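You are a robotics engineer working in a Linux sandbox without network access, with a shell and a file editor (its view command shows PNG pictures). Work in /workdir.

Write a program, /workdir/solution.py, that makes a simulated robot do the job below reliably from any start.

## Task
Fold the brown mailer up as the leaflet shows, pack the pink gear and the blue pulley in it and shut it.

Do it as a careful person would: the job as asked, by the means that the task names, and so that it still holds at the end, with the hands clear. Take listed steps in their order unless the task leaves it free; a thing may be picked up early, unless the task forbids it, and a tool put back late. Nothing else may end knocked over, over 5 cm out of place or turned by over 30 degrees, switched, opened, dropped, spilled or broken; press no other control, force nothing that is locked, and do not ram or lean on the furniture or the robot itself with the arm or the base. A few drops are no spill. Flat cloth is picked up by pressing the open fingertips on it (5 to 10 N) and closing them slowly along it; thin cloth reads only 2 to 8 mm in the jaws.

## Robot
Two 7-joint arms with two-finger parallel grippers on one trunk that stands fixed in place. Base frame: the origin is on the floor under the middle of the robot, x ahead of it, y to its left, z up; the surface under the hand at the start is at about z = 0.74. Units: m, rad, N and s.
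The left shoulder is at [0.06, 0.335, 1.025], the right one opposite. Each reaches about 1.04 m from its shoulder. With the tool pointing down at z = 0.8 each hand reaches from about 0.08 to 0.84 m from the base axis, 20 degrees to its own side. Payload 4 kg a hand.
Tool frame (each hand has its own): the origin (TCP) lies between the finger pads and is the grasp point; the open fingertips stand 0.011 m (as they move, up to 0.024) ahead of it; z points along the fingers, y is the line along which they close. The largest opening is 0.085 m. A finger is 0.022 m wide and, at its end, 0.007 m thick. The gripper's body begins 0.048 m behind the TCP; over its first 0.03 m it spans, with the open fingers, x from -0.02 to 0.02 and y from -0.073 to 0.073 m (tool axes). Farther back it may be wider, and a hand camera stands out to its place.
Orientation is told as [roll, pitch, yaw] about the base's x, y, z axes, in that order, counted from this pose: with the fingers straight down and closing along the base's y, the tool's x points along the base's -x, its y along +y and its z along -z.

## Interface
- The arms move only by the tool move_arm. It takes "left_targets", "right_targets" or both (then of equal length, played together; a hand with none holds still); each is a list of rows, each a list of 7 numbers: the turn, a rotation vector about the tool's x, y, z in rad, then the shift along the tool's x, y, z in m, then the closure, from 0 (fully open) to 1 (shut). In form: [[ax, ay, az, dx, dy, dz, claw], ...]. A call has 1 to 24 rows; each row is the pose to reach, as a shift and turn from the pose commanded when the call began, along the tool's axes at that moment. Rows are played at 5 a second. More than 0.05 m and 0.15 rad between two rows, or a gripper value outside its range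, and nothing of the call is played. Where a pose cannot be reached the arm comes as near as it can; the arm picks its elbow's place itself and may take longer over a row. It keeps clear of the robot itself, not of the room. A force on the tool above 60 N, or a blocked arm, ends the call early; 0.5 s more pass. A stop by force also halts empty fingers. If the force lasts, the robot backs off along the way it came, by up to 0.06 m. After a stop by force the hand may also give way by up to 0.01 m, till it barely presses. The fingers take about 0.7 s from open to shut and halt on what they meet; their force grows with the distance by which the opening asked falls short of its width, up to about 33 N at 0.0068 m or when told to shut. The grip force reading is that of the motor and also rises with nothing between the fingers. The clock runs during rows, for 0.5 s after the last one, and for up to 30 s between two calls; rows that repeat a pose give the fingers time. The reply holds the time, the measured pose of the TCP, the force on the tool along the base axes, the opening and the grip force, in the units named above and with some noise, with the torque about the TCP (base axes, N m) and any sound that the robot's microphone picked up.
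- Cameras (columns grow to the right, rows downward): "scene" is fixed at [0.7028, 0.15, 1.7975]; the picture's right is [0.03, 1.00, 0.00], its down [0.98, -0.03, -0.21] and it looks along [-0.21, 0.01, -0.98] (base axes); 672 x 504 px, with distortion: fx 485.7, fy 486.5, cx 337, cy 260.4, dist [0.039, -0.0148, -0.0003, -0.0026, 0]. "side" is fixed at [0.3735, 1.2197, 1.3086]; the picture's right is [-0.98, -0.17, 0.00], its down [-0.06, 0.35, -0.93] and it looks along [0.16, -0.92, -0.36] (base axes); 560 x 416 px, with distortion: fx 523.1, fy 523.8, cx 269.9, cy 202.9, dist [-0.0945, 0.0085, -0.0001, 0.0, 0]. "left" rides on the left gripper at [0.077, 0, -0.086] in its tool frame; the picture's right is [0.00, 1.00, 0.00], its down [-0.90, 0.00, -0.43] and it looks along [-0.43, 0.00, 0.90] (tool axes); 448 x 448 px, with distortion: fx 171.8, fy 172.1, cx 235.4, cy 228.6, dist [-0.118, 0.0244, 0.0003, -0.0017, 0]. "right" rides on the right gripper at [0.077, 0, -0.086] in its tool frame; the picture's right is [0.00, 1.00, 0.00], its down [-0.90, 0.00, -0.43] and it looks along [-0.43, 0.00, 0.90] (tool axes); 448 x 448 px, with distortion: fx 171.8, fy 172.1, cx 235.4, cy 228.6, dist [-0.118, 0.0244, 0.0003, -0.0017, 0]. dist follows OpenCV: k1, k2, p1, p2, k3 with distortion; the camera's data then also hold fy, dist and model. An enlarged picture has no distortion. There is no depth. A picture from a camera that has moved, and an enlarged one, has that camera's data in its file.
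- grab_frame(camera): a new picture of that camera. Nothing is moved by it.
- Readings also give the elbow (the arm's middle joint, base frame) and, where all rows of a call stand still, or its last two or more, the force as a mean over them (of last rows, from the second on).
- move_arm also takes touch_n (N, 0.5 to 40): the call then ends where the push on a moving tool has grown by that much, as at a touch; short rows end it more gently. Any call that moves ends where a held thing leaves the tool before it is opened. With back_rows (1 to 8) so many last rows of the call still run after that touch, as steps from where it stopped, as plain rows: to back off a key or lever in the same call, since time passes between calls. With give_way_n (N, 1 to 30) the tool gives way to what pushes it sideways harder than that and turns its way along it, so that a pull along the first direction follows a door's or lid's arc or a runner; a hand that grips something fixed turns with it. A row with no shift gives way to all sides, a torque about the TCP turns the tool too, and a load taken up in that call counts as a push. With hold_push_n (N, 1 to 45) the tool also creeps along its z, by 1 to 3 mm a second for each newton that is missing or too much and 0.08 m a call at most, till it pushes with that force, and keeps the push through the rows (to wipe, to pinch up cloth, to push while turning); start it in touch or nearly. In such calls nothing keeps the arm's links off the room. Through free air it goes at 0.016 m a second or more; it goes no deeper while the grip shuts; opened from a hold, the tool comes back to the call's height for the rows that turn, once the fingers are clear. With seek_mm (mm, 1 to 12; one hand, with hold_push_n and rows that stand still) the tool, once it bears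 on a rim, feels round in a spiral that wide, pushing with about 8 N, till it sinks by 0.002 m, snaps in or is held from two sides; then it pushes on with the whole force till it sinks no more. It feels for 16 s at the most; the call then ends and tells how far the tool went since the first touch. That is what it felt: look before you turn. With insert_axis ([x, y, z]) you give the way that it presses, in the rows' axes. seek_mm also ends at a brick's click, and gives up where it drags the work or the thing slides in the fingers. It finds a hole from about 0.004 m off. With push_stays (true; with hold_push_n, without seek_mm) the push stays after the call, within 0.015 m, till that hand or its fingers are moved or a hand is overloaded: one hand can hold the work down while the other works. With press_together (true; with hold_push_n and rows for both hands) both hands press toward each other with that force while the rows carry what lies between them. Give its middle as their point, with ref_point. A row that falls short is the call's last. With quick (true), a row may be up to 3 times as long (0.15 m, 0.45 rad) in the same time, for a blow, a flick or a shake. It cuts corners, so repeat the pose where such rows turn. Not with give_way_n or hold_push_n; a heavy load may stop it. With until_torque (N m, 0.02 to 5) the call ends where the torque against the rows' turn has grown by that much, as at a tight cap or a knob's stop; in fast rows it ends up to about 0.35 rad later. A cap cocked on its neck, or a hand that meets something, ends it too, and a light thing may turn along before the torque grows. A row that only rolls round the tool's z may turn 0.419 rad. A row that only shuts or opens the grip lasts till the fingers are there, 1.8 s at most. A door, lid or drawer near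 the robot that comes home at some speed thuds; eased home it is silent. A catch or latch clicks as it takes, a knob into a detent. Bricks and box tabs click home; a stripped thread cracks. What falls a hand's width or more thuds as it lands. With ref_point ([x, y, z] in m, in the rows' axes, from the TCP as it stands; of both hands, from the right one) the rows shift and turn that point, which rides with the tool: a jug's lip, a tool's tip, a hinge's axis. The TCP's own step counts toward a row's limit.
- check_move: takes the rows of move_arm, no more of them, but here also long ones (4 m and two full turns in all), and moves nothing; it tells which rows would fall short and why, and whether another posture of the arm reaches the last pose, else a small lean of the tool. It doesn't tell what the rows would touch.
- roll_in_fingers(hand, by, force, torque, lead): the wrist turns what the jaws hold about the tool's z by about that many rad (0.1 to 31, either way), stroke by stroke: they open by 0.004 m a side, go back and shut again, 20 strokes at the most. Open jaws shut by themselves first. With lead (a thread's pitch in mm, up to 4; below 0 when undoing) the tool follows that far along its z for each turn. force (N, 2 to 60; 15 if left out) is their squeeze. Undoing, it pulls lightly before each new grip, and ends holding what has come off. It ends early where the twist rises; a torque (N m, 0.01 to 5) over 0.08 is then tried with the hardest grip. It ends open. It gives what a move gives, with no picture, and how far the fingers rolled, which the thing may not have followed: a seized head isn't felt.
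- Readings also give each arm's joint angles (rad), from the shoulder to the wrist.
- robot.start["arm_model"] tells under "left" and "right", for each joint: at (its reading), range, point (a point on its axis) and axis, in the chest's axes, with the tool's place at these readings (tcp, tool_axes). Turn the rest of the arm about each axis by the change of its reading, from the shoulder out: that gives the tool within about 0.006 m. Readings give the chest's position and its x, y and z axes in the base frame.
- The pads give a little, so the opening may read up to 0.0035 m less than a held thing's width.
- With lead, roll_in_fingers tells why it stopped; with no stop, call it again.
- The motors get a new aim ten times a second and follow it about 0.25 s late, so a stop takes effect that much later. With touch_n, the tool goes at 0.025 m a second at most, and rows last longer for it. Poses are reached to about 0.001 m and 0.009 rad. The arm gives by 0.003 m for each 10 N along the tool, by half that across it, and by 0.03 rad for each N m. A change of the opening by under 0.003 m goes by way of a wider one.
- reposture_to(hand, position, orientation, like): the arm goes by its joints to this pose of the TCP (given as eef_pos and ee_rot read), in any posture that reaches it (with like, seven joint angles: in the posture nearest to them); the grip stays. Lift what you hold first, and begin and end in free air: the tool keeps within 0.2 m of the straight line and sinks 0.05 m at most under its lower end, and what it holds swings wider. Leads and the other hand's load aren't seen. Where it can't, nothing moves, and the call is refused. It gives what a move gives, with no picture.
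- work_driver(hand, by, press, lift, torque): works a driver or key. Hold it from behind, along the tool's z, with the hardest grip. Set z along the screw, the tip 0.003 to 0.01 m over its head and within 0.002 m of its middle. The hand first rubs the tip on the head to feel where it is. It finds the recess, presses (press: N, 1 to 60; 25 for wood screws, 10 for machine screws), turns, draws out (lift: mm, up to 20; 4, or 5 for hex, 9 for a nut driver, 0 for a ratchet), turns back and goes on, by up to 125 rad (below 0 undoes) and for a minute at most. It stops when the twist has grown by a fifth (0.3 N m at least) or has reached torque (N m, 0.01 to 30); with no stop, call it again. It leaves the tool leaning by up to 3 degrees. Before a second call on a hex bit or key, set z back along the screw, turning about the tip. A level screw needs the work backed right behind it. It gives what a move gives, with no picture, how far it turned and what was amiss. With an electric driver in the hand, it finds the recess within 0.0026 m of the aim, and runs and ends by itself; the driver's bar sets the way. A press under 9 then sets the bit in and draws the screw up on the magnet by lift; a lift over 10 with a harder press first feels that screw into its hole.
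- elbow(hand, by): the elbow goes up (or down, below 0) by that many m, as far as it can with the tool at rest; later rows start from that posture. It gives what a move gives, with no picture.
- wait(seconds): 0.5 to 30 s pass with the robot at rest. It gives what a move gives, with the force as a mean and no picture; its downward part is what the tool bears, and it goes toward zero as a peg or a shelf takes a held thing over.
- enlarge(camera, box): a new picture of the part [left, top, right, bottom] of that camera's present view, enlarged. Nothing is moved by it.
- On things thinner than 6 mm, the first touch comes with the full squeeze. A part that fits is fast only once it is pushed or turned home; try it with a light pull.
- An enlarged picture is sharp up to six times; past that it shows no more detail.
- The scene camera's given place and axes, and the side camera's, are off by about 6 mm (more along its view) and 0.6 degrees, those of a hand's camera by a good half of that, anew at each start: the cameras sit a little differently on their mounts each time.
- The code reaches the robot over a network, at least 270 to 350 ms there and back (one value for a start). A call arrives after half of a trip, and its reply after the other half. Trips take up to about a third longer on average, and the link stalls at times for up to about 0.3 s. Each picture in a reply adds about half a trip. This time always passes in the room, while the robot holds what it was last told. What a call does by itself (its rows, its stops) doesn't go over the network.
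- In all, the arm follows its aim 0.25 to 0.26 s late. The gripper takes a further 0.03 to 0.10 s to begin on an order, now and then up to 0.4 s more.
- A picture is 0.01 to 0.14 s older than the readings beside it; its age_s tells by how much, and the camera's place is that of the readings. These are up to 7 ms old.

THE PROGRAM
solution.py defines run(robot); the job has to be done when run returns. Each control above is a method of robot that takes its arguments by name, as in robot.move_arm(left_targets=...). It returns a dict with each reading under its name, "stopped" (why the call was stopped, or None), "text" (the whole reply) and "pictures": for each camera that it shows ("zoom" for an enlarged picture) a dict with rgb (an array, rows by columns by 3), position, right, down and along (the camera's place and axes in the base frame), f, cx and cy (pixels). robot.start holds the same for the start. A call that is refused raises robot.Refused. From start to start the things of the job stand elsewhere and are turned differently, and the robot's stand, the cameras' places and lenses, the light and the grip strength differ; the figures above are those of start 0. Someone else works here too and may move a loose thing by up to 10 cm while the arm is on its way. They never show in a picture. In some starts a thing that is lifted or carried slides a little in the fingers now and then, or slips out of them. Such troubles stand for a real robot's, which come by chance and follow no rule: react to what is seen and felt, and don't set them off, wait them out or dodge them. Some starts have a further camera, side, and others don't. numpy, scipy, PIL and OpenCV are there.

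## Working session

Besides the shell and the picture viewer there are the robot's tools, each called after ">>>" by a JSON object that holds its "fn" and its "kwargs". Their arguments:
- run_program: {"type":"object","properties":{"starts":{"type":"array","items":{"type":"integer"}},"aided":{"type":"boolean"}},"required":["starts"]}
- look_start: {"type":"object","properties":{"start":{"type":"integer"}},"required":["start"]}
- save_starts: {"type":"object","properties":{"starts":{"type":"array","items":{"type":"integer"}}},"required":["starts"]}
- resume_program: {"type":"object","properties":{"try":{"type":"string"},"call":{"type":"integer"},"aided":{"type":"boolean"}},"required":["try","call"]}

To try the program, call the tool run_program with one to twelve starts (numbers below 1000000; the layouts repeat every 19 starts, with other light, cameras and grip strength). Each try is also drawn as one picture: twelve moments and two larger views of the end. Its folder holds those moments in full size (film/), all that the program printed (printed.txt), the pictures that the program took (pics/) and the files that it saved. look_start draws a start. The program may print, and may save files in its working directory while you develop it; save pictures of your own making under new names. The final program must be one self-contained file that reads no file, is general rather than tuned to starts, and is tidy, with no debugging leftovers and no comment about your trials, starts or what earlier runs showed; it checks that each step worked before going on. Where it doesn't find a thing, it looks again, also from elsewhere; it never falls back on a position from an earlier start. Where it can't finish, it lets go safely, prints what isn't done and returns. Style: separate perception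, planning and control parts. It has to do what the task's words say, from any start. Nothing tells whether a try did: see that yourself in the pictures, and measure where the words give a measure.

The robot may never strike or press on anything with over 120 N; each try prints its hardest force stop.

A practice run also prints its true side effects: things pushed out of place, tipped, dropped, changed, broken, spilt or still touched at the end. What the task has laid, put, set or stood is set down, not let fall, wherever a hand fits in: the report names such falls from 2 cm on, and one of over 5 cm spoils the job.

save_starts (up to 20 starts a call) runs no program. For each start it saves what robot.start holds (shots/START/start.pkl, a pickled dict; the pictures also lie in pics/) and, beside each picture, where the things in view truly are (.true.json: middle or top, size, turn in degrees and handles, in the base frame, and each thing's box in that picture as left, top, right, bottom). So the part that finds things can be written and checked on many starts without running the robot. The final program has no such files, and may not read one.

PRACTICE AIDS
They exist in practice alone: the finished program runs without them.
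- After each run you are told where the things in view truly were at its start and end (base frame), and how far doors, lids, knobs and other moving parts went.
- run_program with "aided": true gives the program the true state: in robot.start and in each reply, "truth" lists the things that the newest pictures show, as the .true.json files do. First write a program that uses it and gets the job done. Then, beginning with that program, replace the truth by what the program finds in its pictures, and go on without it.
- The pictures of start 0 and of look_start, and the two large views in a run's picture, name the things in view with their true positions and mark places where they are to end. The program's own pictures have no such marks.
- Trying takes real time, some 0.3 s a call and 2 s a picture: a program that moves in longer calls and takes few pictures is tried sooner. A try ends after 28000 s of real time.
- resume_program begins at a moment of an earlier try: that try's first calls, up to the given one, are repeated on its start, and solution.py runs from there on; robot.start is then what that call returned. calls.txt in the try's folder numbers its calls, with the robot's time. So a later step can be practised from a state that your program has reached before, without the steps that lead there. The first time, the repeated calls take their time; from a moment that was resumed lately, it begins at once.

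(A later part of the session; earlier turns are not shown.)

View /workdir/my/ends.png

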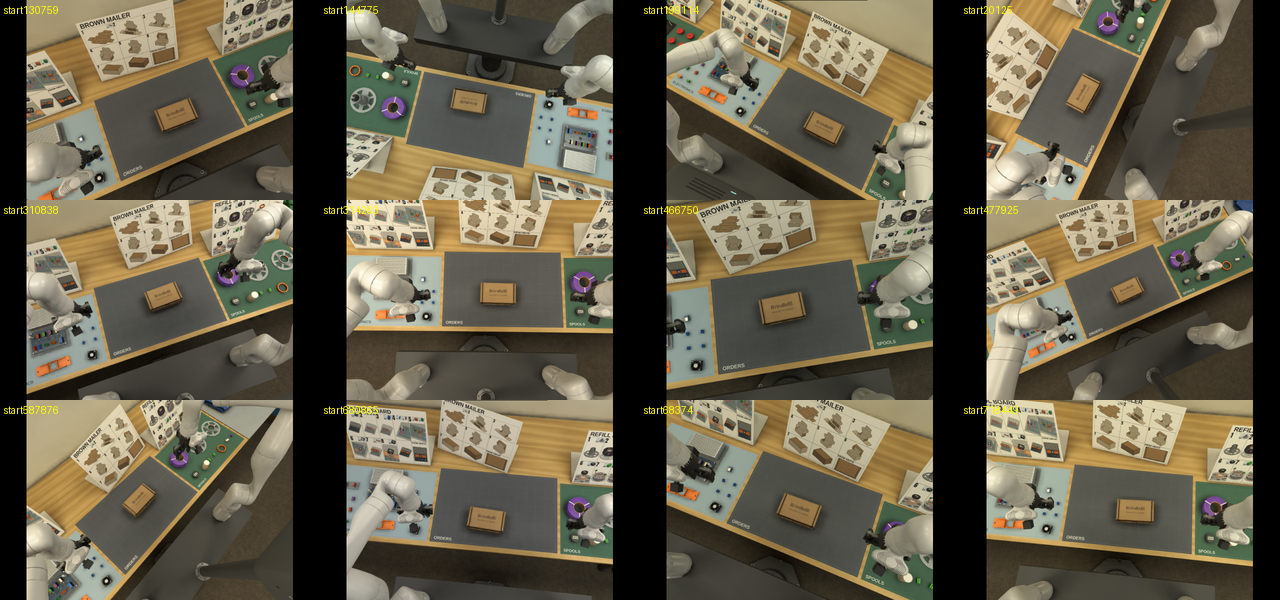

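View /workdir/runs/081_start199114/film.png

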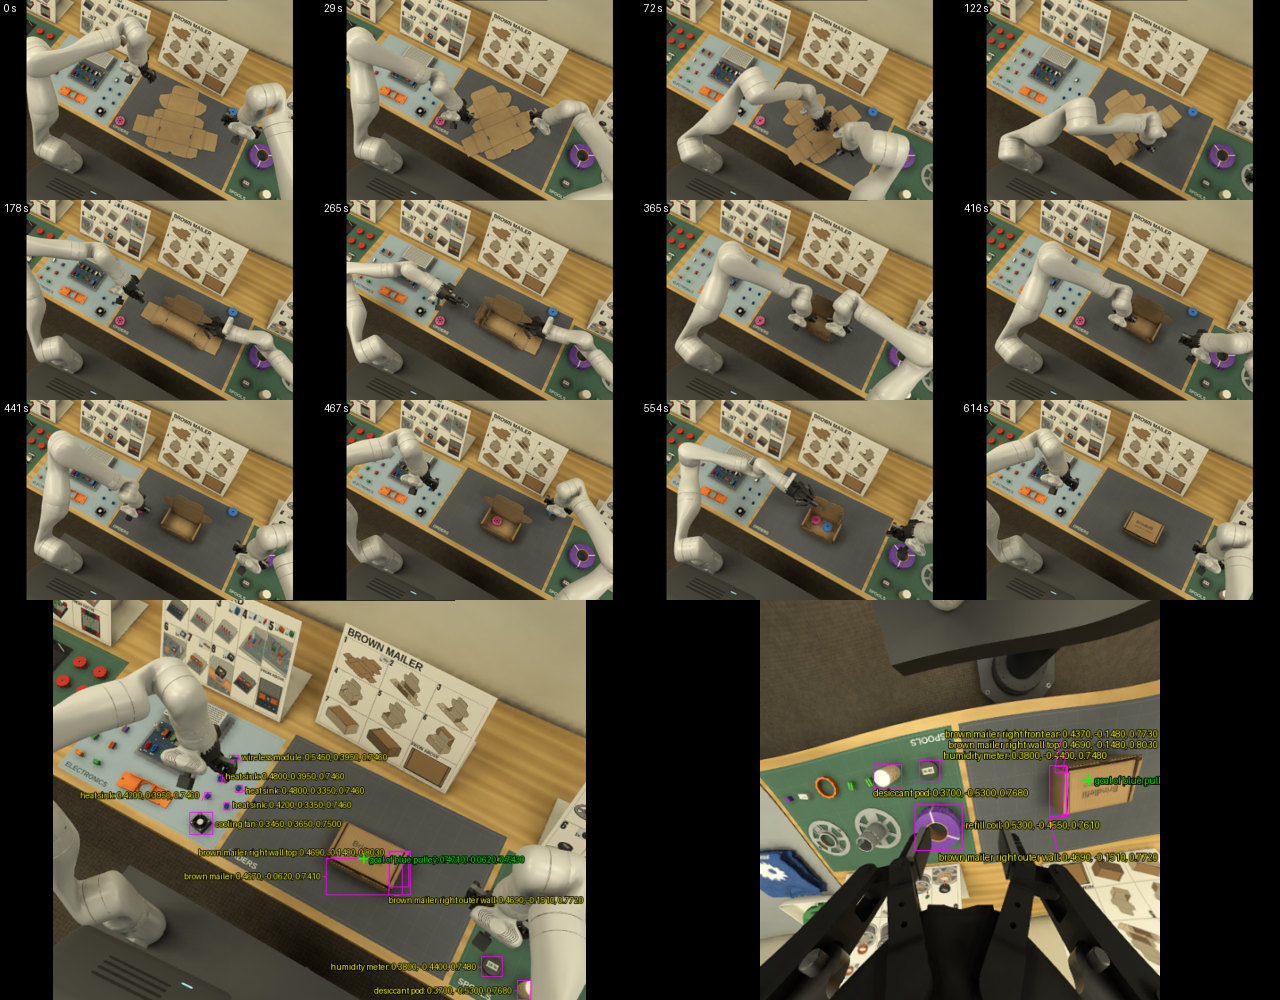

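```bash
cd /workdir/my && cp ../solution.py /workdir/my/final_081.py && ls -t | head -60 | tr '\n' ' '; echo; cat src/z_dev.py | cut -c1-200; awk '/^== 8/{p=1} p' ../runs/080_start779418/log.txt | cut -c1-170 | head -70
```

```text
final_081.py ends.png c4.py _extra.py scen3.py margins.py scen2.py inj.py scen1.py mkinj.py c3.py v.png ends.py dry.py m1.png c2.py t3.py t2.py t1.py sm.sh src c1.py build.py x1.py fitlib.py lg.sh col.py outl.py e27.py s5.py e26.py e25.py s4.py e24.py e23.py e22.py e21.py e20.py e19.py s3.py lib3.py e18.py e17.py e16.py e15.py e14.py e13.py lib2.py e12.py e9.py e11.py fitc.py e10.py e8.py e7.py topview.py e6.py e5.py e4.py lib1.py 


# ---------------- development shim ----------------
import sys, pickle, base64, time, traceback
np.set_printoptions(precision=1, suppress=True, linewidth=200)
class Dev:
    n = 0; truth = {}; shown = {}; pic = 0; job = None; t = 0
def log(*a):
    with open('log.txt', 'a') as f: print(*a, file=f)
def fm(v, d=0): return '[' + ' '.join(f'{x:.{d}f}' if abs(x) >= .5 / 10 ** d else '0' for x in v) + ']'
def short(n): return ''.join(w[0] for w in n.split()[2:])
def true_pose():
    m = Dev.truth.get('brown mailer')
    return m and lying(m['centre'][0] * 1000, m['centre'][1] * 1000, 740, m['yaw'])
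class Spy:
    def __init__(s, robot): s.r = robot; s.start = robot.start; s.Refused = robot.Refused; s.see(robot.start)
    def see(s, rep):
        Dev.truth.update({t['name']: t for t in rep.get('truth') or []}); Dev.t = rep.get('time_s', Dev.t)
    def __getattr__(s, name):
        def call(**kw):
            try: rep = getattr(s.r, name)(**kw)
            finally: Dev.n += 1
            s.see(rep); return rep
        return call
def where():
    fs = [f for f in traceback.extract_stack() if f.name in Job.__dict__ and f.lineno < DEV0 and f.name not in ('locate', 'which', 'go', 'go_both', 'attempt', 'look')]
    return '>'.join(f'{f.name[:9]}:{f.lineno - JOB0}' for f in fs[-2:])
def changes():
    out = ''
    for n, t in sorted(Dev.truth.items()):
        if 'now' in t and n.startswith('brown') and abs(t['now'] - Dev.shown.get(n, 0)) > 1.9:
            out += f" {short(n)}={t['now']:.0f}"; Dev.shown[n] = t['now']
    for n in PARTS:
        t = Dev.truth.get(n); T = true_pose()
        if t and T:
            p = vec(*t['centre']) * 1000
            if np.linalg.norm(p - Dev.shown.get(n, p * 0)) > 2.5:
                out += f" {n[5:9]}{fm(T.inv()(p))}" + (f"t{t['tilt']:.0f}" if t.get('tilt', 0) > 2 else ''); Dev.shown[n] = p
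    return out
_move = Arms.move
def move(self, ways, *a, **k):
    try: _move(self, ways, *a, **k)
    finally:
        P = Dev.job.pose or Frame(); T = true_pose(); o = ''
        for s in SIDES:
            F = P.R.T @ self.force(s)
            if s in ways or np.linalg.norm(F) > 4:
                o += f" {NAME[s][0]}{fm((P.inv() * self.measured(s)).t) if s in ways else ''}" + (f'F{fm(F)}' if np.linalg.norm(F) > 2 else '') + (f'w{self.opening(s):.1f}' if s in ways and self.openi
                j = self.value(s, 'joint angles')
                if s in ways and abs(j[6]) > 2.95: o += f'j7={j[6]:.2f}'
                if s in ways and (j[5] < .12 or abs(j[4]) > 1.5): o += f'j56={j[4]:.1f},{j[5]:.2f}'
        if T and Dev.job.pose:
            e = P.inv() * T
            if np.linalg.norm(e.t) > 2.5 or abs(e.yaw) > 1.5: o += f' m{fm([*e.t[:2], e.yaw])}'
            if Dev.truth['brown mailer']['tilt'] > 1: o += f" tilt{Dev.truth['brown mailer']['tilt']}"
        log(f'{Dev.n} {where()}{o}{changes()}'); keep()
Arms.move = move
_call = Arms.call
def call(self, control, **k):
    r = _call(self, control, **k); rep = self.reading
    if 'like' in k: log(f"{Dev.n} reposture {k['hand']}", fm(rep[k['hand'] + '_joint angles'], 2), fm((vec(*rep[k['hand'] + '_eef_pos']) - k['position']) * 1000, 1))
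    extra = [l for l in rep['text'].split('\n') if l.strip() and not l.startswith(('time_s', 'left_', 'right_', 'chest', 'left joints', 'right joints', 'stops so'))]
    if extra: log('  note:', ' / '.join(extra)[:160])
    return r
Arms.call = call
_fit = fit_mailer
def fit_mailer(views, pose, folds, **k):
    t0 = time.process_time(); r = _fit(views, pose, folds, **k); loose = [n for n in folds if abs(r[1][n] - folds[n]) > .7]; T = true_pose(); e = r[0].inv() * T if T else pose.inv() * r[0]
    log(f"{Dev.n} FIT {where()} ag{r[2]:.2f} {'err' if T else 'shift'}{fm([*e.t[:2], e.yaw], 1)} " + ' '.join(f'{n if isinstance(n, str) else NAME[n[1]][0] + n[0]}={r[1].get(n, 0):.0f}' for n in loose
    if SAVE:
        Dev.pic += 1
        pickle.dump(dict(views=[(v.camera, {k: (cv2.imencode('.png', x)[1] if k == 'rgb' else x) for k, x in v.picture.items()}, v.spheres, v.error, v.mat) for v in views], pose=(pose.R, pose.t), fold
    return r
_vinit = View.__init__
def vinit(self, camera, picture, spheres, error, mat): _vinit(self, camera, picture, spheres, error, mat); self.spheres = spheres
View.__init__ = vinit
def keep():
    with open('states.pkl', 'ab') as f: pickle.dump(state(Dev.job), f)
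_locate = Job.locate
def locate(self, views):
    r = _locate(self, views); keep(); return r
Job.locate = locate
def state(job):
    F = lambda f: f and (f.R.tolist(), f.t.tolist(), f.w)
    return dict(n=Dev.n, pose=F(job.pose), folds=job.folds, places={k: v.tolist() for k, v in job.places.items()}, first=job.prier, grips=job.grips, aim={s: F(job.arms.aim[s]) for s in SIDES},
                mat=job.eyes.mat.tolist(), errors={k: v.tolist() for k, v in job.eyes.errors.items()}, shown=Dev.shown, truth=Dev.truth)
def run(robot):
    job = Dev.job = Job(Spy(robot)); first = 0
    if STATE:
        first, S = pickle.loads(base64.b64decode(STATE)); Dev.n = S['n']; job.pose = S['pose'] and Frame(*S['pose']); job.folds = S['folds']; job.prier = S['first']; job.grips = S['grips']
        job.places = {k: np.array(v) for k, v in S['places'].items()}; job.arms.aim = {s: Frame(*f) for s, f in S['aim'].items()}; job.eyes.mat = np.array(S['mat'])
        job.eyes.errors = {k: np.array(v) for k, v in S['errors'].items()}; Dev.truth = {**S['truth'], **Dev.truth}; Dev.shown = S['shown']
    if CODE:
        try: exec(CODE, {**globals(), 'job': job, 'self': job})
        except Setback as e: log('!! SETBACK', e)
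        return
    for i, (what, step) in list(enumerate(job.steps()))[first:LAST]:
        pickle.dump((i, state(job)), open(f'state{i}.pkl', 'wb')); log(f'== {i} {what} call {Dev.n} t={Dev.t:.0f} first={job.prier} pose {fm([*job.pose.t, job.pose.yaw]) if job.pose else None} mat{fm(
        def logged():
            try: step()
            except Setback as e: log('!! SETBACK', e); raise
        if not job.attempt(what, logged, TRIES): print('FAILED', what); log('== FAILED', what); return
    if LAST > 20: job.withdraw()
    pickle.dump((i + 1, state(job)), open(f'state{i + 1}.pkl', 'wb')); log(f'== end call {Dev.n} t={Dev.t:.0f}'); print('finished')
== 8 shut the lid call 296 t=534 first=1 pose [475 13 740 -90] mat[552 12 740]
297 fold_wing:584>hover:142 l[-161 55 174]w70.4 r[200 -24 150]
300 FIT fold_wing:584>hover:143 ag0.99 shift[-0.5 0 0.3] front=89 |
301 fold_wing:585>pinch:48 l[-151 54 170]w70.4
302 fold_wing:585>pinch:49 l[-61 55 128]w70.4
303 fold_wing:585>pinch:52 l[-60 54 128]w3.2
304 fold_wing:586>fold_wing:542 r[193 91 148]
305 fold_wing:586>fold_wing:543 r[120 78 122]
306 fold_wing:586>fold_wing:544 r[59 22 116]j56=-0.0,0.03
307 fold_wing:586>fold_wing:545 r[48 35 114]j56=-0.0,-0.29
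309 fold_wing:586>fold_wing:547 r[132 20 132]
310 fold_wing:588>clamp_win:560 r[150 47 149]w43.0
311 fold_wing:588>clamp_win:561 r[92 45 137]w43.0
312 fold_wing:588>clamp_win:563 r[47 53 136]F[0 -2 0]w8.5
313 fold_wing:588>clamp_win:564 r[47 53 136]w7.3
314 release:83>unclasp:77 l[-61 54 127]w36.0
315 fold_wing:589>release:84 l[-143 53 166]w36.0
316 fold_wing:590>fold_wing:542 l[-193 90 149]
317 fold_wing:590>fold_wing:543 l[-121 77 122]
318 fold_wing:590>fold_wing:544 l[-57 21 116]F[-2 -1 -1]j56=-0.1,0.09
319 fold_wing:590>fold_wing:545 l[-48 35 116]j56=-0.1,-0.23
321 fold_wing:590>fold_wing:547 l[-132 18 133]
322 shut_lid:638>lead_tuck:596 l[-279 35 240]
323 lead_tuck:597>carry_mai:89 r[0 52 136]w7.3
324 shut_lid:638>lead_tuck:598 l[-38 87 237]
327 FIT wing_angl:625>gauge:136 ag0.99 shift[-3.6 -0.6 -2.3] back=88 lwing=83 |
327 FIT wing_angl:625>gauge:136 ag0.99 shift[0 0 0] lwing=83 |
328 shut_lid:638>lead_tuck:601 l[12 86 190]
329 shut_lid:638>lead_tuck:602 l[20 17 159]F[-1 1 5]
331 shut_lid:638>lead_tuck:605 l[12 -49 71]F[1 -3 1] r[49 -12 93]F[-1 3 0]w7.3j56=0.7,-0.12
332 shut_lid:638>lead_tuck:609 l[5 -1 118]
333 shut_lid:638>lead_tuck:610 l[6 -7 101]F[0 1 2]
334 lead_tuck:611>unclasp:77 r[50 -14 93]w14.3j56=0.7,-0.10
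335 shut_lid:638>lead_tuck:613 r[92 -9 97]w13.6j56=0.7,0.06
336 shut_lid:638>lead_tuck:614 r[201 -25 151]
339 FIT shut_lid:638>lead_tuck:615 ag1.00 shift[3.1 4.0 1.5] front=84 back=91 lid=64 rwing=89 tuck=101 |
340 shut_lid:641 l[6 -31 62]F[-1 2 4]
342 shut_lid:644 l[6 -25 129]
343 shut_lid:646>lid_angle:619 l[-199 -24 151] r[200 -24 150]
346 FIT shut_lid:646>lid_angle:620 ag1.00 shift[2.7 -10.5 0.3] lid=85 |
346 FIT shut_lid:646>lid_angle:620 ag1.00 shift[0 0 0] lid=85 |
347 withdraw:675>let_go:99 l[-232 -14 202]
348 withdraw:677>stand_by:105 l[-278 -70 250]w60.0
349 reposture left [-0.96 0.32 -1.20 1.83 0.32 1.21 2.63] [0.2 0.3 -0.3]
350 withdraw:675>let_go:99 r[226 -15 203]
351 withdraw:677>stand_by:105 r[382 -64 249]w59.9
352 reposture right [-0.93 0.32 -1.20 1.83 0.31 1.21 2.60] [0.1 0.4 -0.2]
== end call 352 t=662
```

```bash
cd /workdir/runs && for f in $(grep -l 'lw=172' */log.txt | tail -14); do echo "# $f"; awk '/lw=172/{p=1} p&&/lw=/{match($0,/^[0-9]+ [^ ]+/); h=substr($0,RSTART,RLENGTH); s=""; for(i=1;i<=NF;i++) if($i~/lw=/) s=s" "$i; printf "%s%s; ", $1, s}' $f | cut -c1-260; echo; done; ls -d /workdir/*; sed -n 1,12p 081_start199114/calls.txt | cut -c1-160
```

```text
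# 075_start1/log.txt
353 llw=172; 358 rlw=129; 359 rlw=154; 361 rlw=88; 362 llw=117; 363 llw=104; 381 llw=171 rlw=164; 382 rlw=172; 383 rlw=139; 384 rlw=97; 398 llw=105; 

# 075_start10/log.txt
365 rlw=172; 366 llw=144; 367 llw=97; 380 rlw=166; 381 rlw=104; 

# 075_start11/log.txt
335 llw=172; 336 llw=130; 337 llw=98; 363 llw=129; 364 llw=158; 366 llw=98; 369 llw=167; 370 llw=172; 375 rlw=133; 376 rlw=155; 378 rlw=89; 391 llw=164; 392 llw=104; 

# 075_start3/log.txt
382 llw=172; 387 rlw=131; 388 rlw=154; 390 rlw=89; 403 llw=166; 404 llw=104; 

# 075_start4/log.txt
353 rlw=172; 358 llw=130; 359 llw=155; 361 llw=89; 375 rlw=131; 376 rlw=104; 391 llw=170 rlw=170; 392 llw=172; 393 llw=138; 394 llw=98; 407 rlw=162; 408 rlw=160; 409 rlw=103; 440 llw=158 rlw=172; 441 llw=172; 442 llw=125; 443 llw=100; 457 rlw=160; 458 rlw=171;

# 075_start7/log.txt
382 rlw=172; 387 llw=130; 388 llw=156; 390 llw=90; 403 rlw=166; 404 rlw=104; 424 llw=172 rlw=172; 426 llw=141; 427 llw=99; 440 rlw=164; 441 rlw=142; 442 rlw=103; 

# 075_start8/log.txt
353 rlw=172; 358 llw=131; 359 llw=154; 361 llw=89; 373 rlw=117; 374 rlw=104; 392 llw=105; 393 llw=153; 396 rlw=140; 397 rlw=149; 399 llw=150 rlw=104; 401 rlw=112; 402 llw=143 rlw=155; 403 rlw=150; 404 llw=92 rlw=141; 405 rlw=133; 406 rlw=104; 408 rlw=91; 

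# 076_start13/log.txt
302 llw=172; 307 rlw=131; 308 llw=108 rlw=94; 309 llw=100 rlw=87; 310 rlw=82; 312 rlw=67; 326 rlw=71; 327 llw=172 rlw=146; 328 rlw=172; 329 rlw=128; 330 rlw=93; 345 llw=169; 346 llw=104; 377 llw=172; 379 llw=157; 380 llw=104; 400 llw=172; 402 llw=156; 403 llw=

# 076_start4/log.txt
311 rlw=172; 316 llw=130; 317 llw=156; 319 llw=90; 333 rlw=134; 334 rlw=116; 335 rlw=104; 349 llw=166 rlw=172; 350 llw=172; 351 llw=135; 352 llw=98; 365 rlw=160; 367 rlw=154; 368 rlw=103; 397 llw=168 rlw=172; 398 llw=172; 399 llw=143; 400 llw=100; 413 rlw=157;

# 076_start8/log.txt
328 rlw=172; 333 llw=130; 334 llw=155; 336 llw=89; 348 rlw=118; 349 rlw=104; 364 llw=166 rlw=170; 365 llw=172 rlw=172; 366 llw=140; 367 llw=97; 382 rlw=112; 383 rlw=103; 

# 076_start9/log.txt
345 llw=172; 350 rlw=129; 351 rlw=155; 353 rlw=89; 357 llw=117; 358 llw=104; 375 llw=170 rlw=167; 376 llw=172 rlw=172; 377 rlw=142; 378 rlw=98; 392 llw=106; 393 llw=103; 

# 077_start13/log.txt
327 llw=172 rlw=144; 328 rlw=147; 329 llw=148 rlw=172; 330 llw=88; 336 llw=169; 337 llw=172; 338 rlw=107; 339 rlw=103; 352 llw=166; 353 llw=104; 358 llw=99; 

# 078_start4/log.txt
349 llw=169 rlw=172; 350 llw=172; 351 rlw=141; 352 rlw=103; 358 rlw=172; 360 llw=122; 361 llw=103; 374 rlw=158; 375 rlw=155; 376 rlw=103; 405 llw=168 rlw=168; 406 llw=172 rlw=172; 407 rlw=137; 408 rlw=103; 414 rlw=172; 416 llw=130; 417 llw=103; 430 rlw=154; 43

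# 079_start4/log.txt
349 llw=172 rlw=172; 351 rlw=142; 352 rlw=103; 358 rlw=172; 360 llw=122; 361 llw=103; 374 rlw=156; 376 rlw=152; 377 rlw=103; 381 llw=101; 

/workdir/my
/workdir/pics
/workdir/runs
/workdir/shots
/workdir/solution.py
/workdir/start0
1 3.0 s reposture_to
2 5.0 s reposture_to
3 6.6 s move_arm
4 6.9 s grab_frame
5 7.4 s grab_frame
6 7.8 s grab_frame
7 10.6 s grab_frame
8 11.1 s grab_frame
9 11.6 s grab_frame
10 12.3 s grab_frame
11 12.8 s grab_frame
12 13.3 s grab_frame
```

>>> {"fn": "run_program", "kwargs": {"starts": [914247,273663,512019,351812,230517,488728,202532,93378,176599,773238,772650,557704]}}

```text
start 914247: the program ran to its end; ended at 647 s after 365 calls; force stops 0; side effects: none; picture: runs/082_start914247/film.png
truly, at the start (base frame, m): brown mailer middle [0.45, -0.091, 0.741], turned 39.0 degrees; pink gear middle [0.381, 0.245, 0.748], turned -135.0 degrees; brown mailer inside top [0.447, -0.088, 0.743], turned 39.0 degrees; blue pulley middle [0.553, -0.294, 0.748], turned -2.0 degrees; brown mailer right lid wing middle [0.426, 0.098, 0.741], turned to 0.0 degrees (shut 90.0, open 0.0); brown mailer right back ear middle [0.483, 0.039, 0.741], turned to 0.0 degrees (shut 90.0, open 0.0); brown mailer lid middle [0.348, 0.036, 0.741], turned to -0.0 degrees (shut 90.0, open 0.0); brown mailer back wall middle [0.398, -0.027, 0.741], turned to -0.0 degrees (shut 90.0, open 0.0); brown mailer right outer wall middle [0.543, -0.017, 0.741], turned to -0.0 degrees (shut 90.0, open 0.0); brown mailer right wall top middle [0.569, 0.004, 0.741], turned to -0.0 degrees (shut 90.0, open 0.0); brown mailer tuck flap middle [0.3, 0.095, 0.741], turned to -0.0 degrees (shut 90.0, open 0.0); brown mailer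 right inner wall middle [0.595, 0.025, 0.741], turned to -0.0 degrees (shut 90.0, open 0.0); brown mailer left front ear middle [0.416, -0.221, 0.741], turned to -0.0 degrees (shut 90.0, open 0.0); brown mailer front wall middle [0.501, -0.155, 0.741], turned to 0.0 degrees (shut 90.0, open 0.0); brown mailer left outer wall middle [0.357, -0.166, 0.741], turned to -0.0 degrees (shut 90.0, open 0.0); brown mailer left lid wing middle [0.271, -0.026, 0.741], turned to 0.0 degrees (shut 90.0, open 0.0)
truly, at the end (base frame, m): brown mailer middle [0.47, -0.063, 0.741], turned -86.0 degrees; pink gear middle [0.483, -0.022, 0.751], turned -132.0 degrees; brown mailer inside top [0.474, -0.063, 0.743], turned -86.0 degrees; blue pulley middle [0.481, -0.094, 0.751], turned 1.0 degrees; heat sink middle [0.43, 0.335, 0.746], turned -93.0 degrees; heat sink middle [0.37, 0.335, 0.746], turned -85.0 degrees; heat sink middle [0.43, 0.395, 0.746], turned -76.0 degrees; heat sink middle [0.37, 0.395, 0.746], turned -98.0 degrees; refill coil middle [0.48, -0.455, 0.761], turned -90.0 degrees; humidity meter middle [0.33, -0.44, 0.748], turned -90.0 degrees; cooling fan middle [0.295, 0.365, 0.75], turned -100.0 degrees; wireless module middle [0.495, 0.395, 0.746], turned -83.0 degrees; brown mailer right wall top middle [0.475, -0.148, 0.803], turned to 85.1 degrees (shut 90.0, open 0.0); desiccant pod middle [0.32, -0.53, 0.768], turned -90.0 degrees; brown mailer right front ear middle [0.443, -0.15, 0.773], turned to 89.4 degrees (shut 90.0, open 0.0); brown mailer right outer wall middle [0.475, -0.151, 0.772], turned to 89.6 degrees (shut 90.0, open 0.0)
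truly, parts that move: brown mailer right lid wing turns from 90 (shut) to 0 (open) degrees: 0 at the start, -0.8 to 154.7 on the way, 89 at the end; brown mailer right back ear turns from 90 (shut) to 0 (open) degrees: 0 at the start, -0.6 to 153.4 on the way, 89.5 at the end; brown mailer lid turns from 90 (shut) to 0 (open) degrees: -0 at the start, -0.1 to 91.4 on the way, 91.4 at the end; brown mailer back wall turns from 90 (shut) to 0 (open) degrees: -0 at the start, -1.8 to 130 on the way, 91.3 at the end; brown mailer right outer wall turns from 90 (shut) to 0 (open) degrees: -0 at the start, -3.9 to 90.4 on the way, 89.6 at the end; brown mailer right wall top turns from 90 (shut) to 0 (open) degrees: -0 at the start, -0 to 97.1 on the way, 85.1 at the end; brown mailer tuck flap turns from 90 (shut) to 0 (open) degrees: -0 at the start, -0 to 109.5 on the way, 88 at the end; brown mailer right inner wall turns from 90 (shut) to 0 (open) degrees: -0 at the start, -0.6 to 104.8 on the way, 94.2 at the end
The mailer is packed and shut.

start 273663: the program ran to its end; ended at 647 s after 340 calls; force stops 0; side effects: none; picture: runs/082_start273663/film.png
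truly, at the start (base frame, m): brown mailer middle [0.519, 0.026, 0.741], turned -161.0 degrees; pink gear middle [0.44, 0.256, 0.748], turned -23.0 degrees; brown mailer inside top [0.52, 0.022, 0.743], turned -161.0 degrees; blue pulley middle [0.599, -0.291, 0.748], turned 149.0 degrees; brown mailer right lid wing middle [0.477, -0.16, 0.741], turned to 0.0 degrees (shut 90.0, open 0.0); brown mailer tuck flap middle [0.595, -0.201, 0.741], turned to -0.0 degrees (shut 90.0, open 0.0); brown mailer front wall middle [0.493, 0.103, 0.741], turned to 0.0 degrees (shut 90.0, open 0.0); brown mailer left front ear middle [0.595, 0.136, 0.741], turned to -0.0 degrees (shut 90.0, open 0.0); brown mailer lid middle [0.571, -0.128, 0.741], turned to -0.0 degrees (shut 90.0, open 0.0); refill coil middle [0.53, -0.405, 0.761], turned -90.0 degrees; brown mailer right back ear middle [0.443, -0.085, 0.741], turned to 0.0 degrees (shut 90.0, open 0.0); humidity meter middle [0.38, -0.39, 0.748], turned -90.0 degrees; brown mailer left outer wall middle [0.631, 0.064, 0.741], turned to -0.0 degrees (shut 90.0, open 0.0); brown mailer right front ear middle [0.391, 0.068, 0.741], turned to -0.0 degrees (shut 90.0, open 0.0); brown mailer back wall middle [0.545, -0.052, 0.741], turned to -0.0 degrees (shut 90.0, open 0.0); brown mailer left wall top middle [0.663, 0.074, 0.741], turned to -0.0 degrees (shut 90.0, open 0.0)
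truly, at the end (base frame, m): brown mailer middle [0.469, 0.063, 0.741], turned -93.0 degrees; pink gear middle [0.487, 0.102, 0.751], turned -50.0 degrees; brown mailer inside top [0.473, 0.062, 0.743], turned -93.0 degrees; blue pulley middle [0.48, 0.032, 0.751], turned -122.0 degrees; heat sink middle [0.42, 0.385, 0.746], turned -85.0 degrees; humidity meter middle [0.38, -0.39, 0.748], turned -90.0 degrees; cooling fan middle [0.345, 0.415, 0.75], turned -100.0 degrees; heat sink middle [0.48, 0.385, 0.746], turned -93.0 degrees; heat sink middle [0.42, 0.445, 0.746], turned -98.0 degrees; desiccant pod middle [0.37, -0.48, 0.768], turned -90.0 degrees; brown mailer left wall top middle [0.474, 0.148, 0.803], turned to 82.9 degrees (shut 90.0, open 0.0); refill coil middle [0.53, -0.405, 0.761], turned -90.0 degrees; heat sink middle [0.48, 0.445, 0.746], turned -76.0 degrees; brown mailer left front ear middle [0.441, 0.149, 0.773], turned to 89.4 degrees (shut 90.0, open 0.0); brown mailer left outer wall middle [0.474, 0.151, 0.772], turned to 89.6 degrees (shut 90.0, open 0.0); brown mailer left lid wing middle [0.475, 0.14, 0.778], turned to 89.0 degrees (shut 90.0, open 0.0)
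truly, parts that move: brown mailer right lid wing turns from 90 (shut) to 0 (open) degrees: 0 at the start, 0 to 172 on the way, 103.2 at the end; brown mailer tuck flap turns from 90 (shut) to 0 (open) degrees: -0 at the start, -0 to 108.1 on the way, 88 at the end; brown mailer front wall turns from 90 (shut) to 0 (open) degrees: 0 at the start, 0 to 148.8 on the way, 83 at the end; brown mailer left front ear turns from 90 (shut) to 0 (open) degrees: -0 at the start, -27.9 to 136.8 on the way, 89.4 at the end; brown mailer lid turns from 90 (shut) to 0 (open) degrees: -0 at the start, -0 to 91.4 on the way, 91.4 at the end; brown mailer right back ear turns from 90 (shut) to 0 (open) degrees: 0 at the start, 0 to 151.5 on the way, 89.5 at the end; brown mailer left outer wall turns from 90 (shut) to 0 (open) degrees: -0 at the start, -2.2 to 90.4 on the way, 89.6 at the end; brown mailer right front ear turns from 90 (shut) to 0 (open) degrees: -0 at the start, -27.8 to 141.9 on the way, 89.4 at the end
The mailer is packed and shut.

start 512019: the program ran to its end; ended at 663 s after 375 calls; force stops 0; side effects: none; picture: runs/082_start512019/film.png
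truly, at the start (base frame, m): brown mailer middle [0.617, 0.019, 0.741], turned -146.0 degrees; pink gear middle [0.475, 0.304, 0.748], turned 144.0 degrees; brown mailer inside top [0.619, 0.015, 0.743], turned -146.0 degrees; blue pulley middle [0.519, -0.222, 0.748], turned 173.0 degrees; brown mailer right back ear middle [0.573, -0.108, 0.741], turned to 0.0 degrees (shut 90.0, open 0.0); brown mailer right inner wall middle [0.463, -0.086, 0.741], turned to -0.0 degrees (shut 90.0, open 0.0); brown mailer right lid wing middle [0.626, -0.172, 0.741], turned to 0.0 degrees (shut 90.0, open 0.0); brown mailer right wall top middle [0.491, -0.067, 0.741], turned to -0.0 degrees (shut 90.0, open 0.0); brown mailer right outer wall middle [0.519, -0.048, 0.741], turned to -0.0 degrees (shut 90.0, open 0.0); brown mailer back wall middle [0.663, -0.05, 0.741], turned to -0.0 degrees (shut 90.0, open 0.0); refill coil middle [0.58, -0.405, 0.761], turned -90.0 degrees; brown mailer lid middle [0.708, -0.116, 0.741], turned to -0.0 degrees (shut 90.0, open 0.0); humidity meter middle [0.43, -0.39, 0.748], turned -90.0 degrees; brown mailer right front ear middle [0.483, 0.025, 0.741], turned to -0.0 degrees (shut 90.0, open 0.0); brown mailer tuck flap middle [0.751, -0.18, 0.741], turned to -0.0 degrees (shut 90.0, open 0.0); heat sink middle [0.47, 0.385, 0.746], turned -85.0 degrees
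truly, at the end (base frame, m): brown mailer middle [0.471, 0.061, 0.741], turned -91.0 degrees; pink gear middle [0.489, 0.099, 0.751], turned 57.0 degrees; brown mailer inside top [0.475, 0.061, 0.743], turned -91.0 degrees; blue pulley middle [0.481, 0.029, 0.751], turned -121.0 degrees; humidity meter middle [0.43, -0.39, 0.748], turned -90.0 degrees; cooling fan middle [0.395, 0.415, 0.75], turned -100.0 degrees; heat sink middle [0.47, 0.385, 0.746], turned -85.0 degrees; desiccant pod middle [0.42, -0.48, 0.768], turned -90.0 degrees; brown mailer left wall top middle [0.473, 0.146, 0.803], turned to 84.5 degrees (shut 90.0, open 0.0); heat sink middle [0.47, 0.445, 0.746], turned -98.0 degrees; heat sink middle [0.53, 0.385, 0.746], turned -93.0 degrees; brown mailer left front ear middle [0.44, 0.146, 0.773], turned to 89.4 degrees (shut 90.0, open 0.0); brown mailer left outer wall middle [0.473, 0.149, 0.772], turned to 89.6 degrees (shut 90.0, open 0.0); heat sink middle [0.53, 0.445, 0.746], turned -76.0 degrees; brown mailer left lid wing middle [0.474, 0.138, 0.778], turned to 89.4 degrees (shut 90.0, open 0.0); brown mailer left inner wall middle [0.472, 0.142, 0.773], turned to 94.8 degrees (shut 90.0, open 0.0)
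truly, parts that move: brown mailer right back ear turns from 90 (shut) to 0 (open) degrees: 0 at the start, -0.2 to 148.9 on the way, 89.5 at the end; brown mailer right inner wall turns from 90 (shut) to 0 (open) degrees: -0 at the start, -0 to 109.1 on the way, 96.2 at the end; brown mailer right lid wing turns from 90 (shut) to 0 (open) degrees: 0 at the start, -0.1 to 172 on the way, 103.2 at the end; brown mailer right wall top turns from 90 (shut) to 0 (open) degrees: -0 at the start, -0 to 98.5 on the way, 83.1 at the end; brown mailer right outer wall turns from 90 (shut) to 0 (open) degrees: -0 at the start, -3.6 to 90.4 on the way, 89.6 at the end; brown mailer back wall turns from 90 (shut) to 0 (open) degrees: -0 at the start, -0.9 to 129.5 on the way, 91.3 at the end; brown mailer lid turns from 90 (shut) to 0 (open) degrees: -0 at the start, -0 to 91.4 on the way, 91.4 at the end; brown mailer right front ear turns from 90 (shut) to 0 (open) degrees: -0 at the start, -33.7 to 138.9 on the way, 89.4 at the end
The mailer is packed and shut.

start 351812: the program ran to its end; ended at 627 s after 349 calls; force stops 0; side effects: none; picture: runs/082_start351812/film.png
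truly, at the start (base frame, m): brown mailer middle [0.351, -0.033, 0.741], turned -54.0 degrees; pink gear middle [0.445, 0.259, 0.748], turned 57.0 degrees; brown mailer inside top [0.354, -0.03, 0.743], turned -54.0 degrees; blue pulley middle [0.495, -0.288, 0.748], turned 24.0 degrees; brown mailer left lid wing middle [0.424, 0.143, 0.741], turned to 0.0 degrees (shut 90.0, open 0.0); brown mailer lid middle [0.482, 0.063, 0.741], turned to -0.0 degrees (shut 90.0, open 0.0); brown mailer left back ear middle [0.353, 0.102, 0.741], turned to 0.0 degrees (shut 90.0, open 0.0); brown mailer tuck flap middle [0.544, 0.108, 0.741], turned to -0.0 degrees (shut 90.0, open 0.0); refill coil middle [0.48, -0.405, 0.761], turned -90.0 degrees; brown mailer back wall middle [0.417, 0.016, 0.741], turned to -0.0 degrees (shut 90.0, open 0.0); brown mailer right inner wall middle [0.46, -0.183, 0.741], turned to -0.0 degrees (shut 90.0, open 0.0); brown mailer right wall top middle [0.441, -0.156, 0.741], turned to -0.0 degrees (shut 90.0, open 0.0); brown mailer left outer wall middle [0.281, 0.064, 0.741], turned to -0.0 degrees (shut 90.0, open 0.0); brown mailer left wall top middle [0.261, 0.091, 0.741], turned to -0.0 degrees (shut 90.0, open 0.0); brown mailer right lid wing middle [0.541, -0.017, 0.741], turned to 0.0 degrees (shut 90.0, open 0.0); brown mailer right outer wall middle [0.421, -0.129, 0.741], turned to -0.0 degrees (shut 90.0, open 0.0)
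truly, at the end (base frame, m): brown mailer middle [0.469, 0.062, 0.741], turned -95.0 degrees; pink gear middle [0.491, 0.104, 0.751], turned 27.0 degrees; brown mailer inside top [0.473, 0.062, 0.743], turned -95.0 degrees; blue pulley middle [0.482, 0.033, 0.751], turned 110.0 degrees; heat sink middle [0.43, 0.385, 0.746], turned -93.0 degrees; heat sink middle [0.37, 0.385, 0.746], turned -85.0 degrees; refill coil middle [0.48, -0.405, 0.761], turned -90.0 degrees; humidity meter middle [0.33, -0.39, 0.748], turned -90.0 degrees; heat sink middle [0.43, 0.445, 0.746], turned -76.0 degrees; heat sink middle [0.37, 0.445, 0.746], turned -98.0 degrees; cooling fan middle [0.295, 0.415, 0.75], turned -100.0 degrees; brown mailer left wall top middle [0.477, 0.147, 0.803], turned to 85.4 degrees (shut 90.0, open 0.0); wireless module middle [0.495, 0.445, 0.746], turned -83.0 degrees; desiccant pod middle [0.32, -0.48, 0.768], turned -90.0 degrees; brown mailer left front ear middle [0.445, 0.15, 0.773], turned to 89.4 degrees (shut 90.0, open 0.0); brown mailer left outer wall middle [0.477, 0.151, 0.772], turned to 89.6 degrees (shut 90.0, open 0.0)
truly, parts that move: brown mailer left lid wing turns from 90 (shut) to 0 (open) degrees: 0 at the start, -0.8 to 153 on the way, 89 at the end; brown mailer lid turns from 90 (shut) to 0 (open) degrees: -0 at the start, -0 to 91.4 on the way, 91.4 at the end; brown mailer left back ear turns from 90 (shut) to 0 (open) degrees: 0 at the start, 0 to 143.1 on the way, 89.5 at the end; brown mailer tuck flap turns from 90 (shut) to 0 (open) degrees: -0 at the start, -0 to 110.3 on the way, 88 at the end; brown mailer back wall turns from 90 (shut) to 0 (open) degrees: -0 at the start, -0.7 to 130 on the way, 91.3 at the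 end; brown mailer right inner wall turns from 90 (shut) to 0 (open) degrees: -0 at the start, -1.4 to 105.9 on the way, 94.4 at the end; brown mailer right wall top turns from 90 (shut) to 0 (open) degrees: -0 at the start, -0 to 97.6 on the way, 84.9 at the end; brown mailer left outer wall turns from 90 (shut) to 0 (open) degrees: -0 at the start, -0 to 90.4 on the way, 89.6 at the end
The mailer is packed and shut.

start 230517: the program ran to its end; ended at 629 s after 355 calls; force stops 0; side effects: none; picture: runs/082_start230517/film.png
truly, at the start (base frame, m): brown mailer middle [0.477, 0.092, 0.741], turned -165.0 degrees; pink gear middle [0.355, 0.247, 0.748], turned 118.0 degrees; brown mailer inside top [0.478, 0.088, 0.743], turned -165.0 degrees; blue pulley middle [0.609, -0.22, 0.748], turned 105.0 degrees; brown mailer left front ear middle [0.559, 0.198, 0.741], turned to -0.0 degrees (shut 90.0, open 0.0); heat sink middle [0.48, 0.335, 0.746], turned -93.0 degrees; wireless module middle [0.545, 0.395, 0.746], turned -83.0 degrees; brown mailer left outer wall middle [0.591, 0.123, 0.741], turned to -0.0 degrees (shut 90.0, open 0.0); brown mailer left wall top middle [0.624, 0.132, 0.741], turned to -0.0 degrees (shut 90.0, open 0.0); brown mailer front wall middle [0.455, 0.171, 0.741], turned to 0.0 degrees (shut 90.0, open 0.0); heat sink middle [0.48, 0.395, 0.746], turned -76.0 degrees; brown mailer left inner wall middle [0.656, 0.141, 0.741], turned to -0.0 degrees (shut 90.0, open 0.0); heat sink middle [0.42, 0.335, 0.746], turned -85.0 degrees; heat sink middle [0.42, 0.395, 0.746], turned -98.0 degrees; brown mailer right lid wing middle [0.424, -0.091, 0.741], turned to 0.0 degrees (shut 90.0, open 0.0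); brown mailer lid middle [0.519, -0.065, 0.741], turned to -0.0 degrees (shut 90.0, open 0.0)
truly, at the end (base frame, m): brown mailer middle [0.466, -0.063, 0.741], turned -90.0 degrees; pink gear middle [0.486, -0.02, 0.751], turned 94.0 degrees; brown mailer inside top [0.47, -0.063, 0.743], turned -90.0 degrees; blue pulley middle [0.477, -0.092, 0.751], turned 140.0 degrees; heat sink middle [0.42, 0.335, 0.746], turned -85.0 degrees; cooling fan middle [0.345, 0.365, 0.75], turned -100.0 degrees; heat sink middle [0.42, 0.395, 0.746], turned -98.0 degrees; heat sink middle [0.48, 0.335, 0.746], turned -93.0 degrees; humidity meter middle [0.38, -0.44, 0.748], turned -90.0 degrees; heat sink middle [0.48, 0.395, 0.746], turned -76.0 degrees; brown mailer right wall top middle [0.466, -0.149, 0.803], turned to 90.2 degrees (shut 90.0, open 0.0); refill coil middle [0.53, -0.455, 0.761], turned -90.0 degrees; desiccant pod middle [0.37, -0.53, 0.768], turned -90.0 degrees; wireless module middle [0.545, 0.395, 0.746], turned -83.0 degrees; brown mailer right front ear middle [0.434, -0.149, 0.773], turned to 89.4 degrees (shut 90.0, open 0.0); brown mailer right outer wall middle [0.466, -0.152, 0.772], turned to 89.5 degrees (shut 90.0, open 0.0)
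truly, parts that move: brown mailer left front ear turns from 90 (shut) to 0 (open) degrees: -0 at the start, -34.3 to 141.5 on the way, 89.4 at the end; brown mailer left outer wall turns from 90 (shut) to 0 (open) degrees: -0 at the start, -3.8 to 90.4 on the way, 89.6 at the end; brown mailer left wall top turns from 90 (shut) to 0 (open) degrees: -0 at the start, -0 to 97.4 on the way, 84.6 at the end; brown mailer front wall turns from 90 (shut) to 0 (open) degrees: 0 at the start, 0 to 150.3 on the way, 83.6 at the end; brown mailer left inner wall turns from 90 (shut) to 0 (open) degrees: -0 at the start, -0 to 107.7 on the way, 94.7 at the end; brown mailer right lid wing turns from 90 (shut) to 0 (open) degrees: 0 at the start, -0.7 to 158.9 on the way, 91.4 at the end; brown mailer lid turns from 90 (shut) to 0 (open) degrees: -0 at the start, -0 to 91.4 on the way, 91.4 at the end; brown mailer right front ear turns from 90 (shut) to 0 (open) degrees: -0 at the start, -34.3 to 139 on the way, 89.4 at the end
The mailer is packed and shut.

start 488728: the program ran to its end; ended at 718 s after 387 calls; force stops 0; side effects: none; picture: runs/082_start488728/film.png
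truly, at the start (base frame, m): brown mailer middle [0.697, 0.01, 0.741], turned 126.0 degrees; pink gear middle [0.672, 0.27, 0.748], turned -151.0 degrees; brown mailer inside top [0.694, 0.008, 0.743], turned 126.0 degrees; blue pulley middle [0.664, -0.3, 0.748], turned -176.0 degrees; brown mailer tuck flap middle [0.503, -0.13, 0.741], turned to -0.0 degrees (shut 90.0, open 0.0); brown mailer left lid wing middle [0.623, -0.166, 0.741], turned to 0.0 degrees (shut 90.0, open 0.0); brown mailer lid middle [0.565, -0.085, 0.741], turned to -0.0 degrees (shut 90.0, open 0.0); humidity meter middle [0.63, -0.39, 0.748], turned -90.0 degrees; brown mailer right inner wall middle [0.588, 0.161, 0.741], turned to -0.0 degrees (shut 90.0, open 0.0); brown mailer left back ear middle [0.695, -0.124, 0.741], turned to 0.0 degrees (shut 90.0, open 0.0); brown mailer right wall top middle [0.607, 0.134, 0.741], turned to -0.0 degrees (shut 90.0, open 0.0); brown mailer back wall middle [0.63, -0.038, 0.741], turned to -0.0 degrees (shut 90.0, open 0.0); brown mailer right lid wing middle [0.507, -0.005, 0.741], turned to 0.0 degrees (shut 90.0, open 0.0); desiccant pod middle [0.62, -0.48, 0.768], turned -90.0 degrees; cooling fan middle [0.595, 0.415, 0.75], turned -100.0 degrees; brown mailer right outer wall middle [0.627, 0.106, 0.741], turned to -0.0 degrees (shut 90.0, open 0.0)
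truly, at the end (base frame, m): brown mailer middle [0.598, 0.062, 0.741], turned -93.0 degrees; pink gear middle [0.621, 0.1, 0.751], turned -153.0 degrees; brown mailer inside top [0.602, 0.062, 0.743], turned -93.0 degrees; blue pulley middle [0.611, 0.029, 0.751], turned -91.0 degrees; cooling fan middle [0.595, 0.415, 0.75], turned -100.0 degrees; brown mailer left wall top middle [0.603, 0.147, 0.803], turned to 81.9 degrees (shut 90.0, open 0.0); brown mailer left front ear middle [0.57, 0.149, 0.773], turned to 89.4 degrees (shut 90.0, open 0.0); humidity meter middle [0.63, -0.39, 0.748], turned -90.0 degrees; desiccant pod middle [0.62, -0.48, 0.768], turned -90.0 degrees; brown mailer left outer wall middle [0.603, 0.15, 0.772], turned to 89.6 degrees (shut 90.0, open 0.0); brown mailer left inner wall middle [0.603, 0.143, 0.774], turned to 97.3 degrees (shut 90.0, open 0.0); brown mailer left lid wing middle [0.604, 0.138, 0.778], turned to 90.9 degrees (shut 90.0, open 0.0); heat sink middle [0.67, 0.385, 0.746], turned -85.0 degrees; brown mailer left back ear middle [0.631, 0.145, 0.77], turned to 89.5 degrees (shut 90.0, open 0.0); brown mailer front wall middle [0.543, 0.065, 0.771], turned to 82.6 degrees (shut 90.0, open 0.0); heat sink middle [0.67, 0.445, 0.746], turned -98.0 degrees
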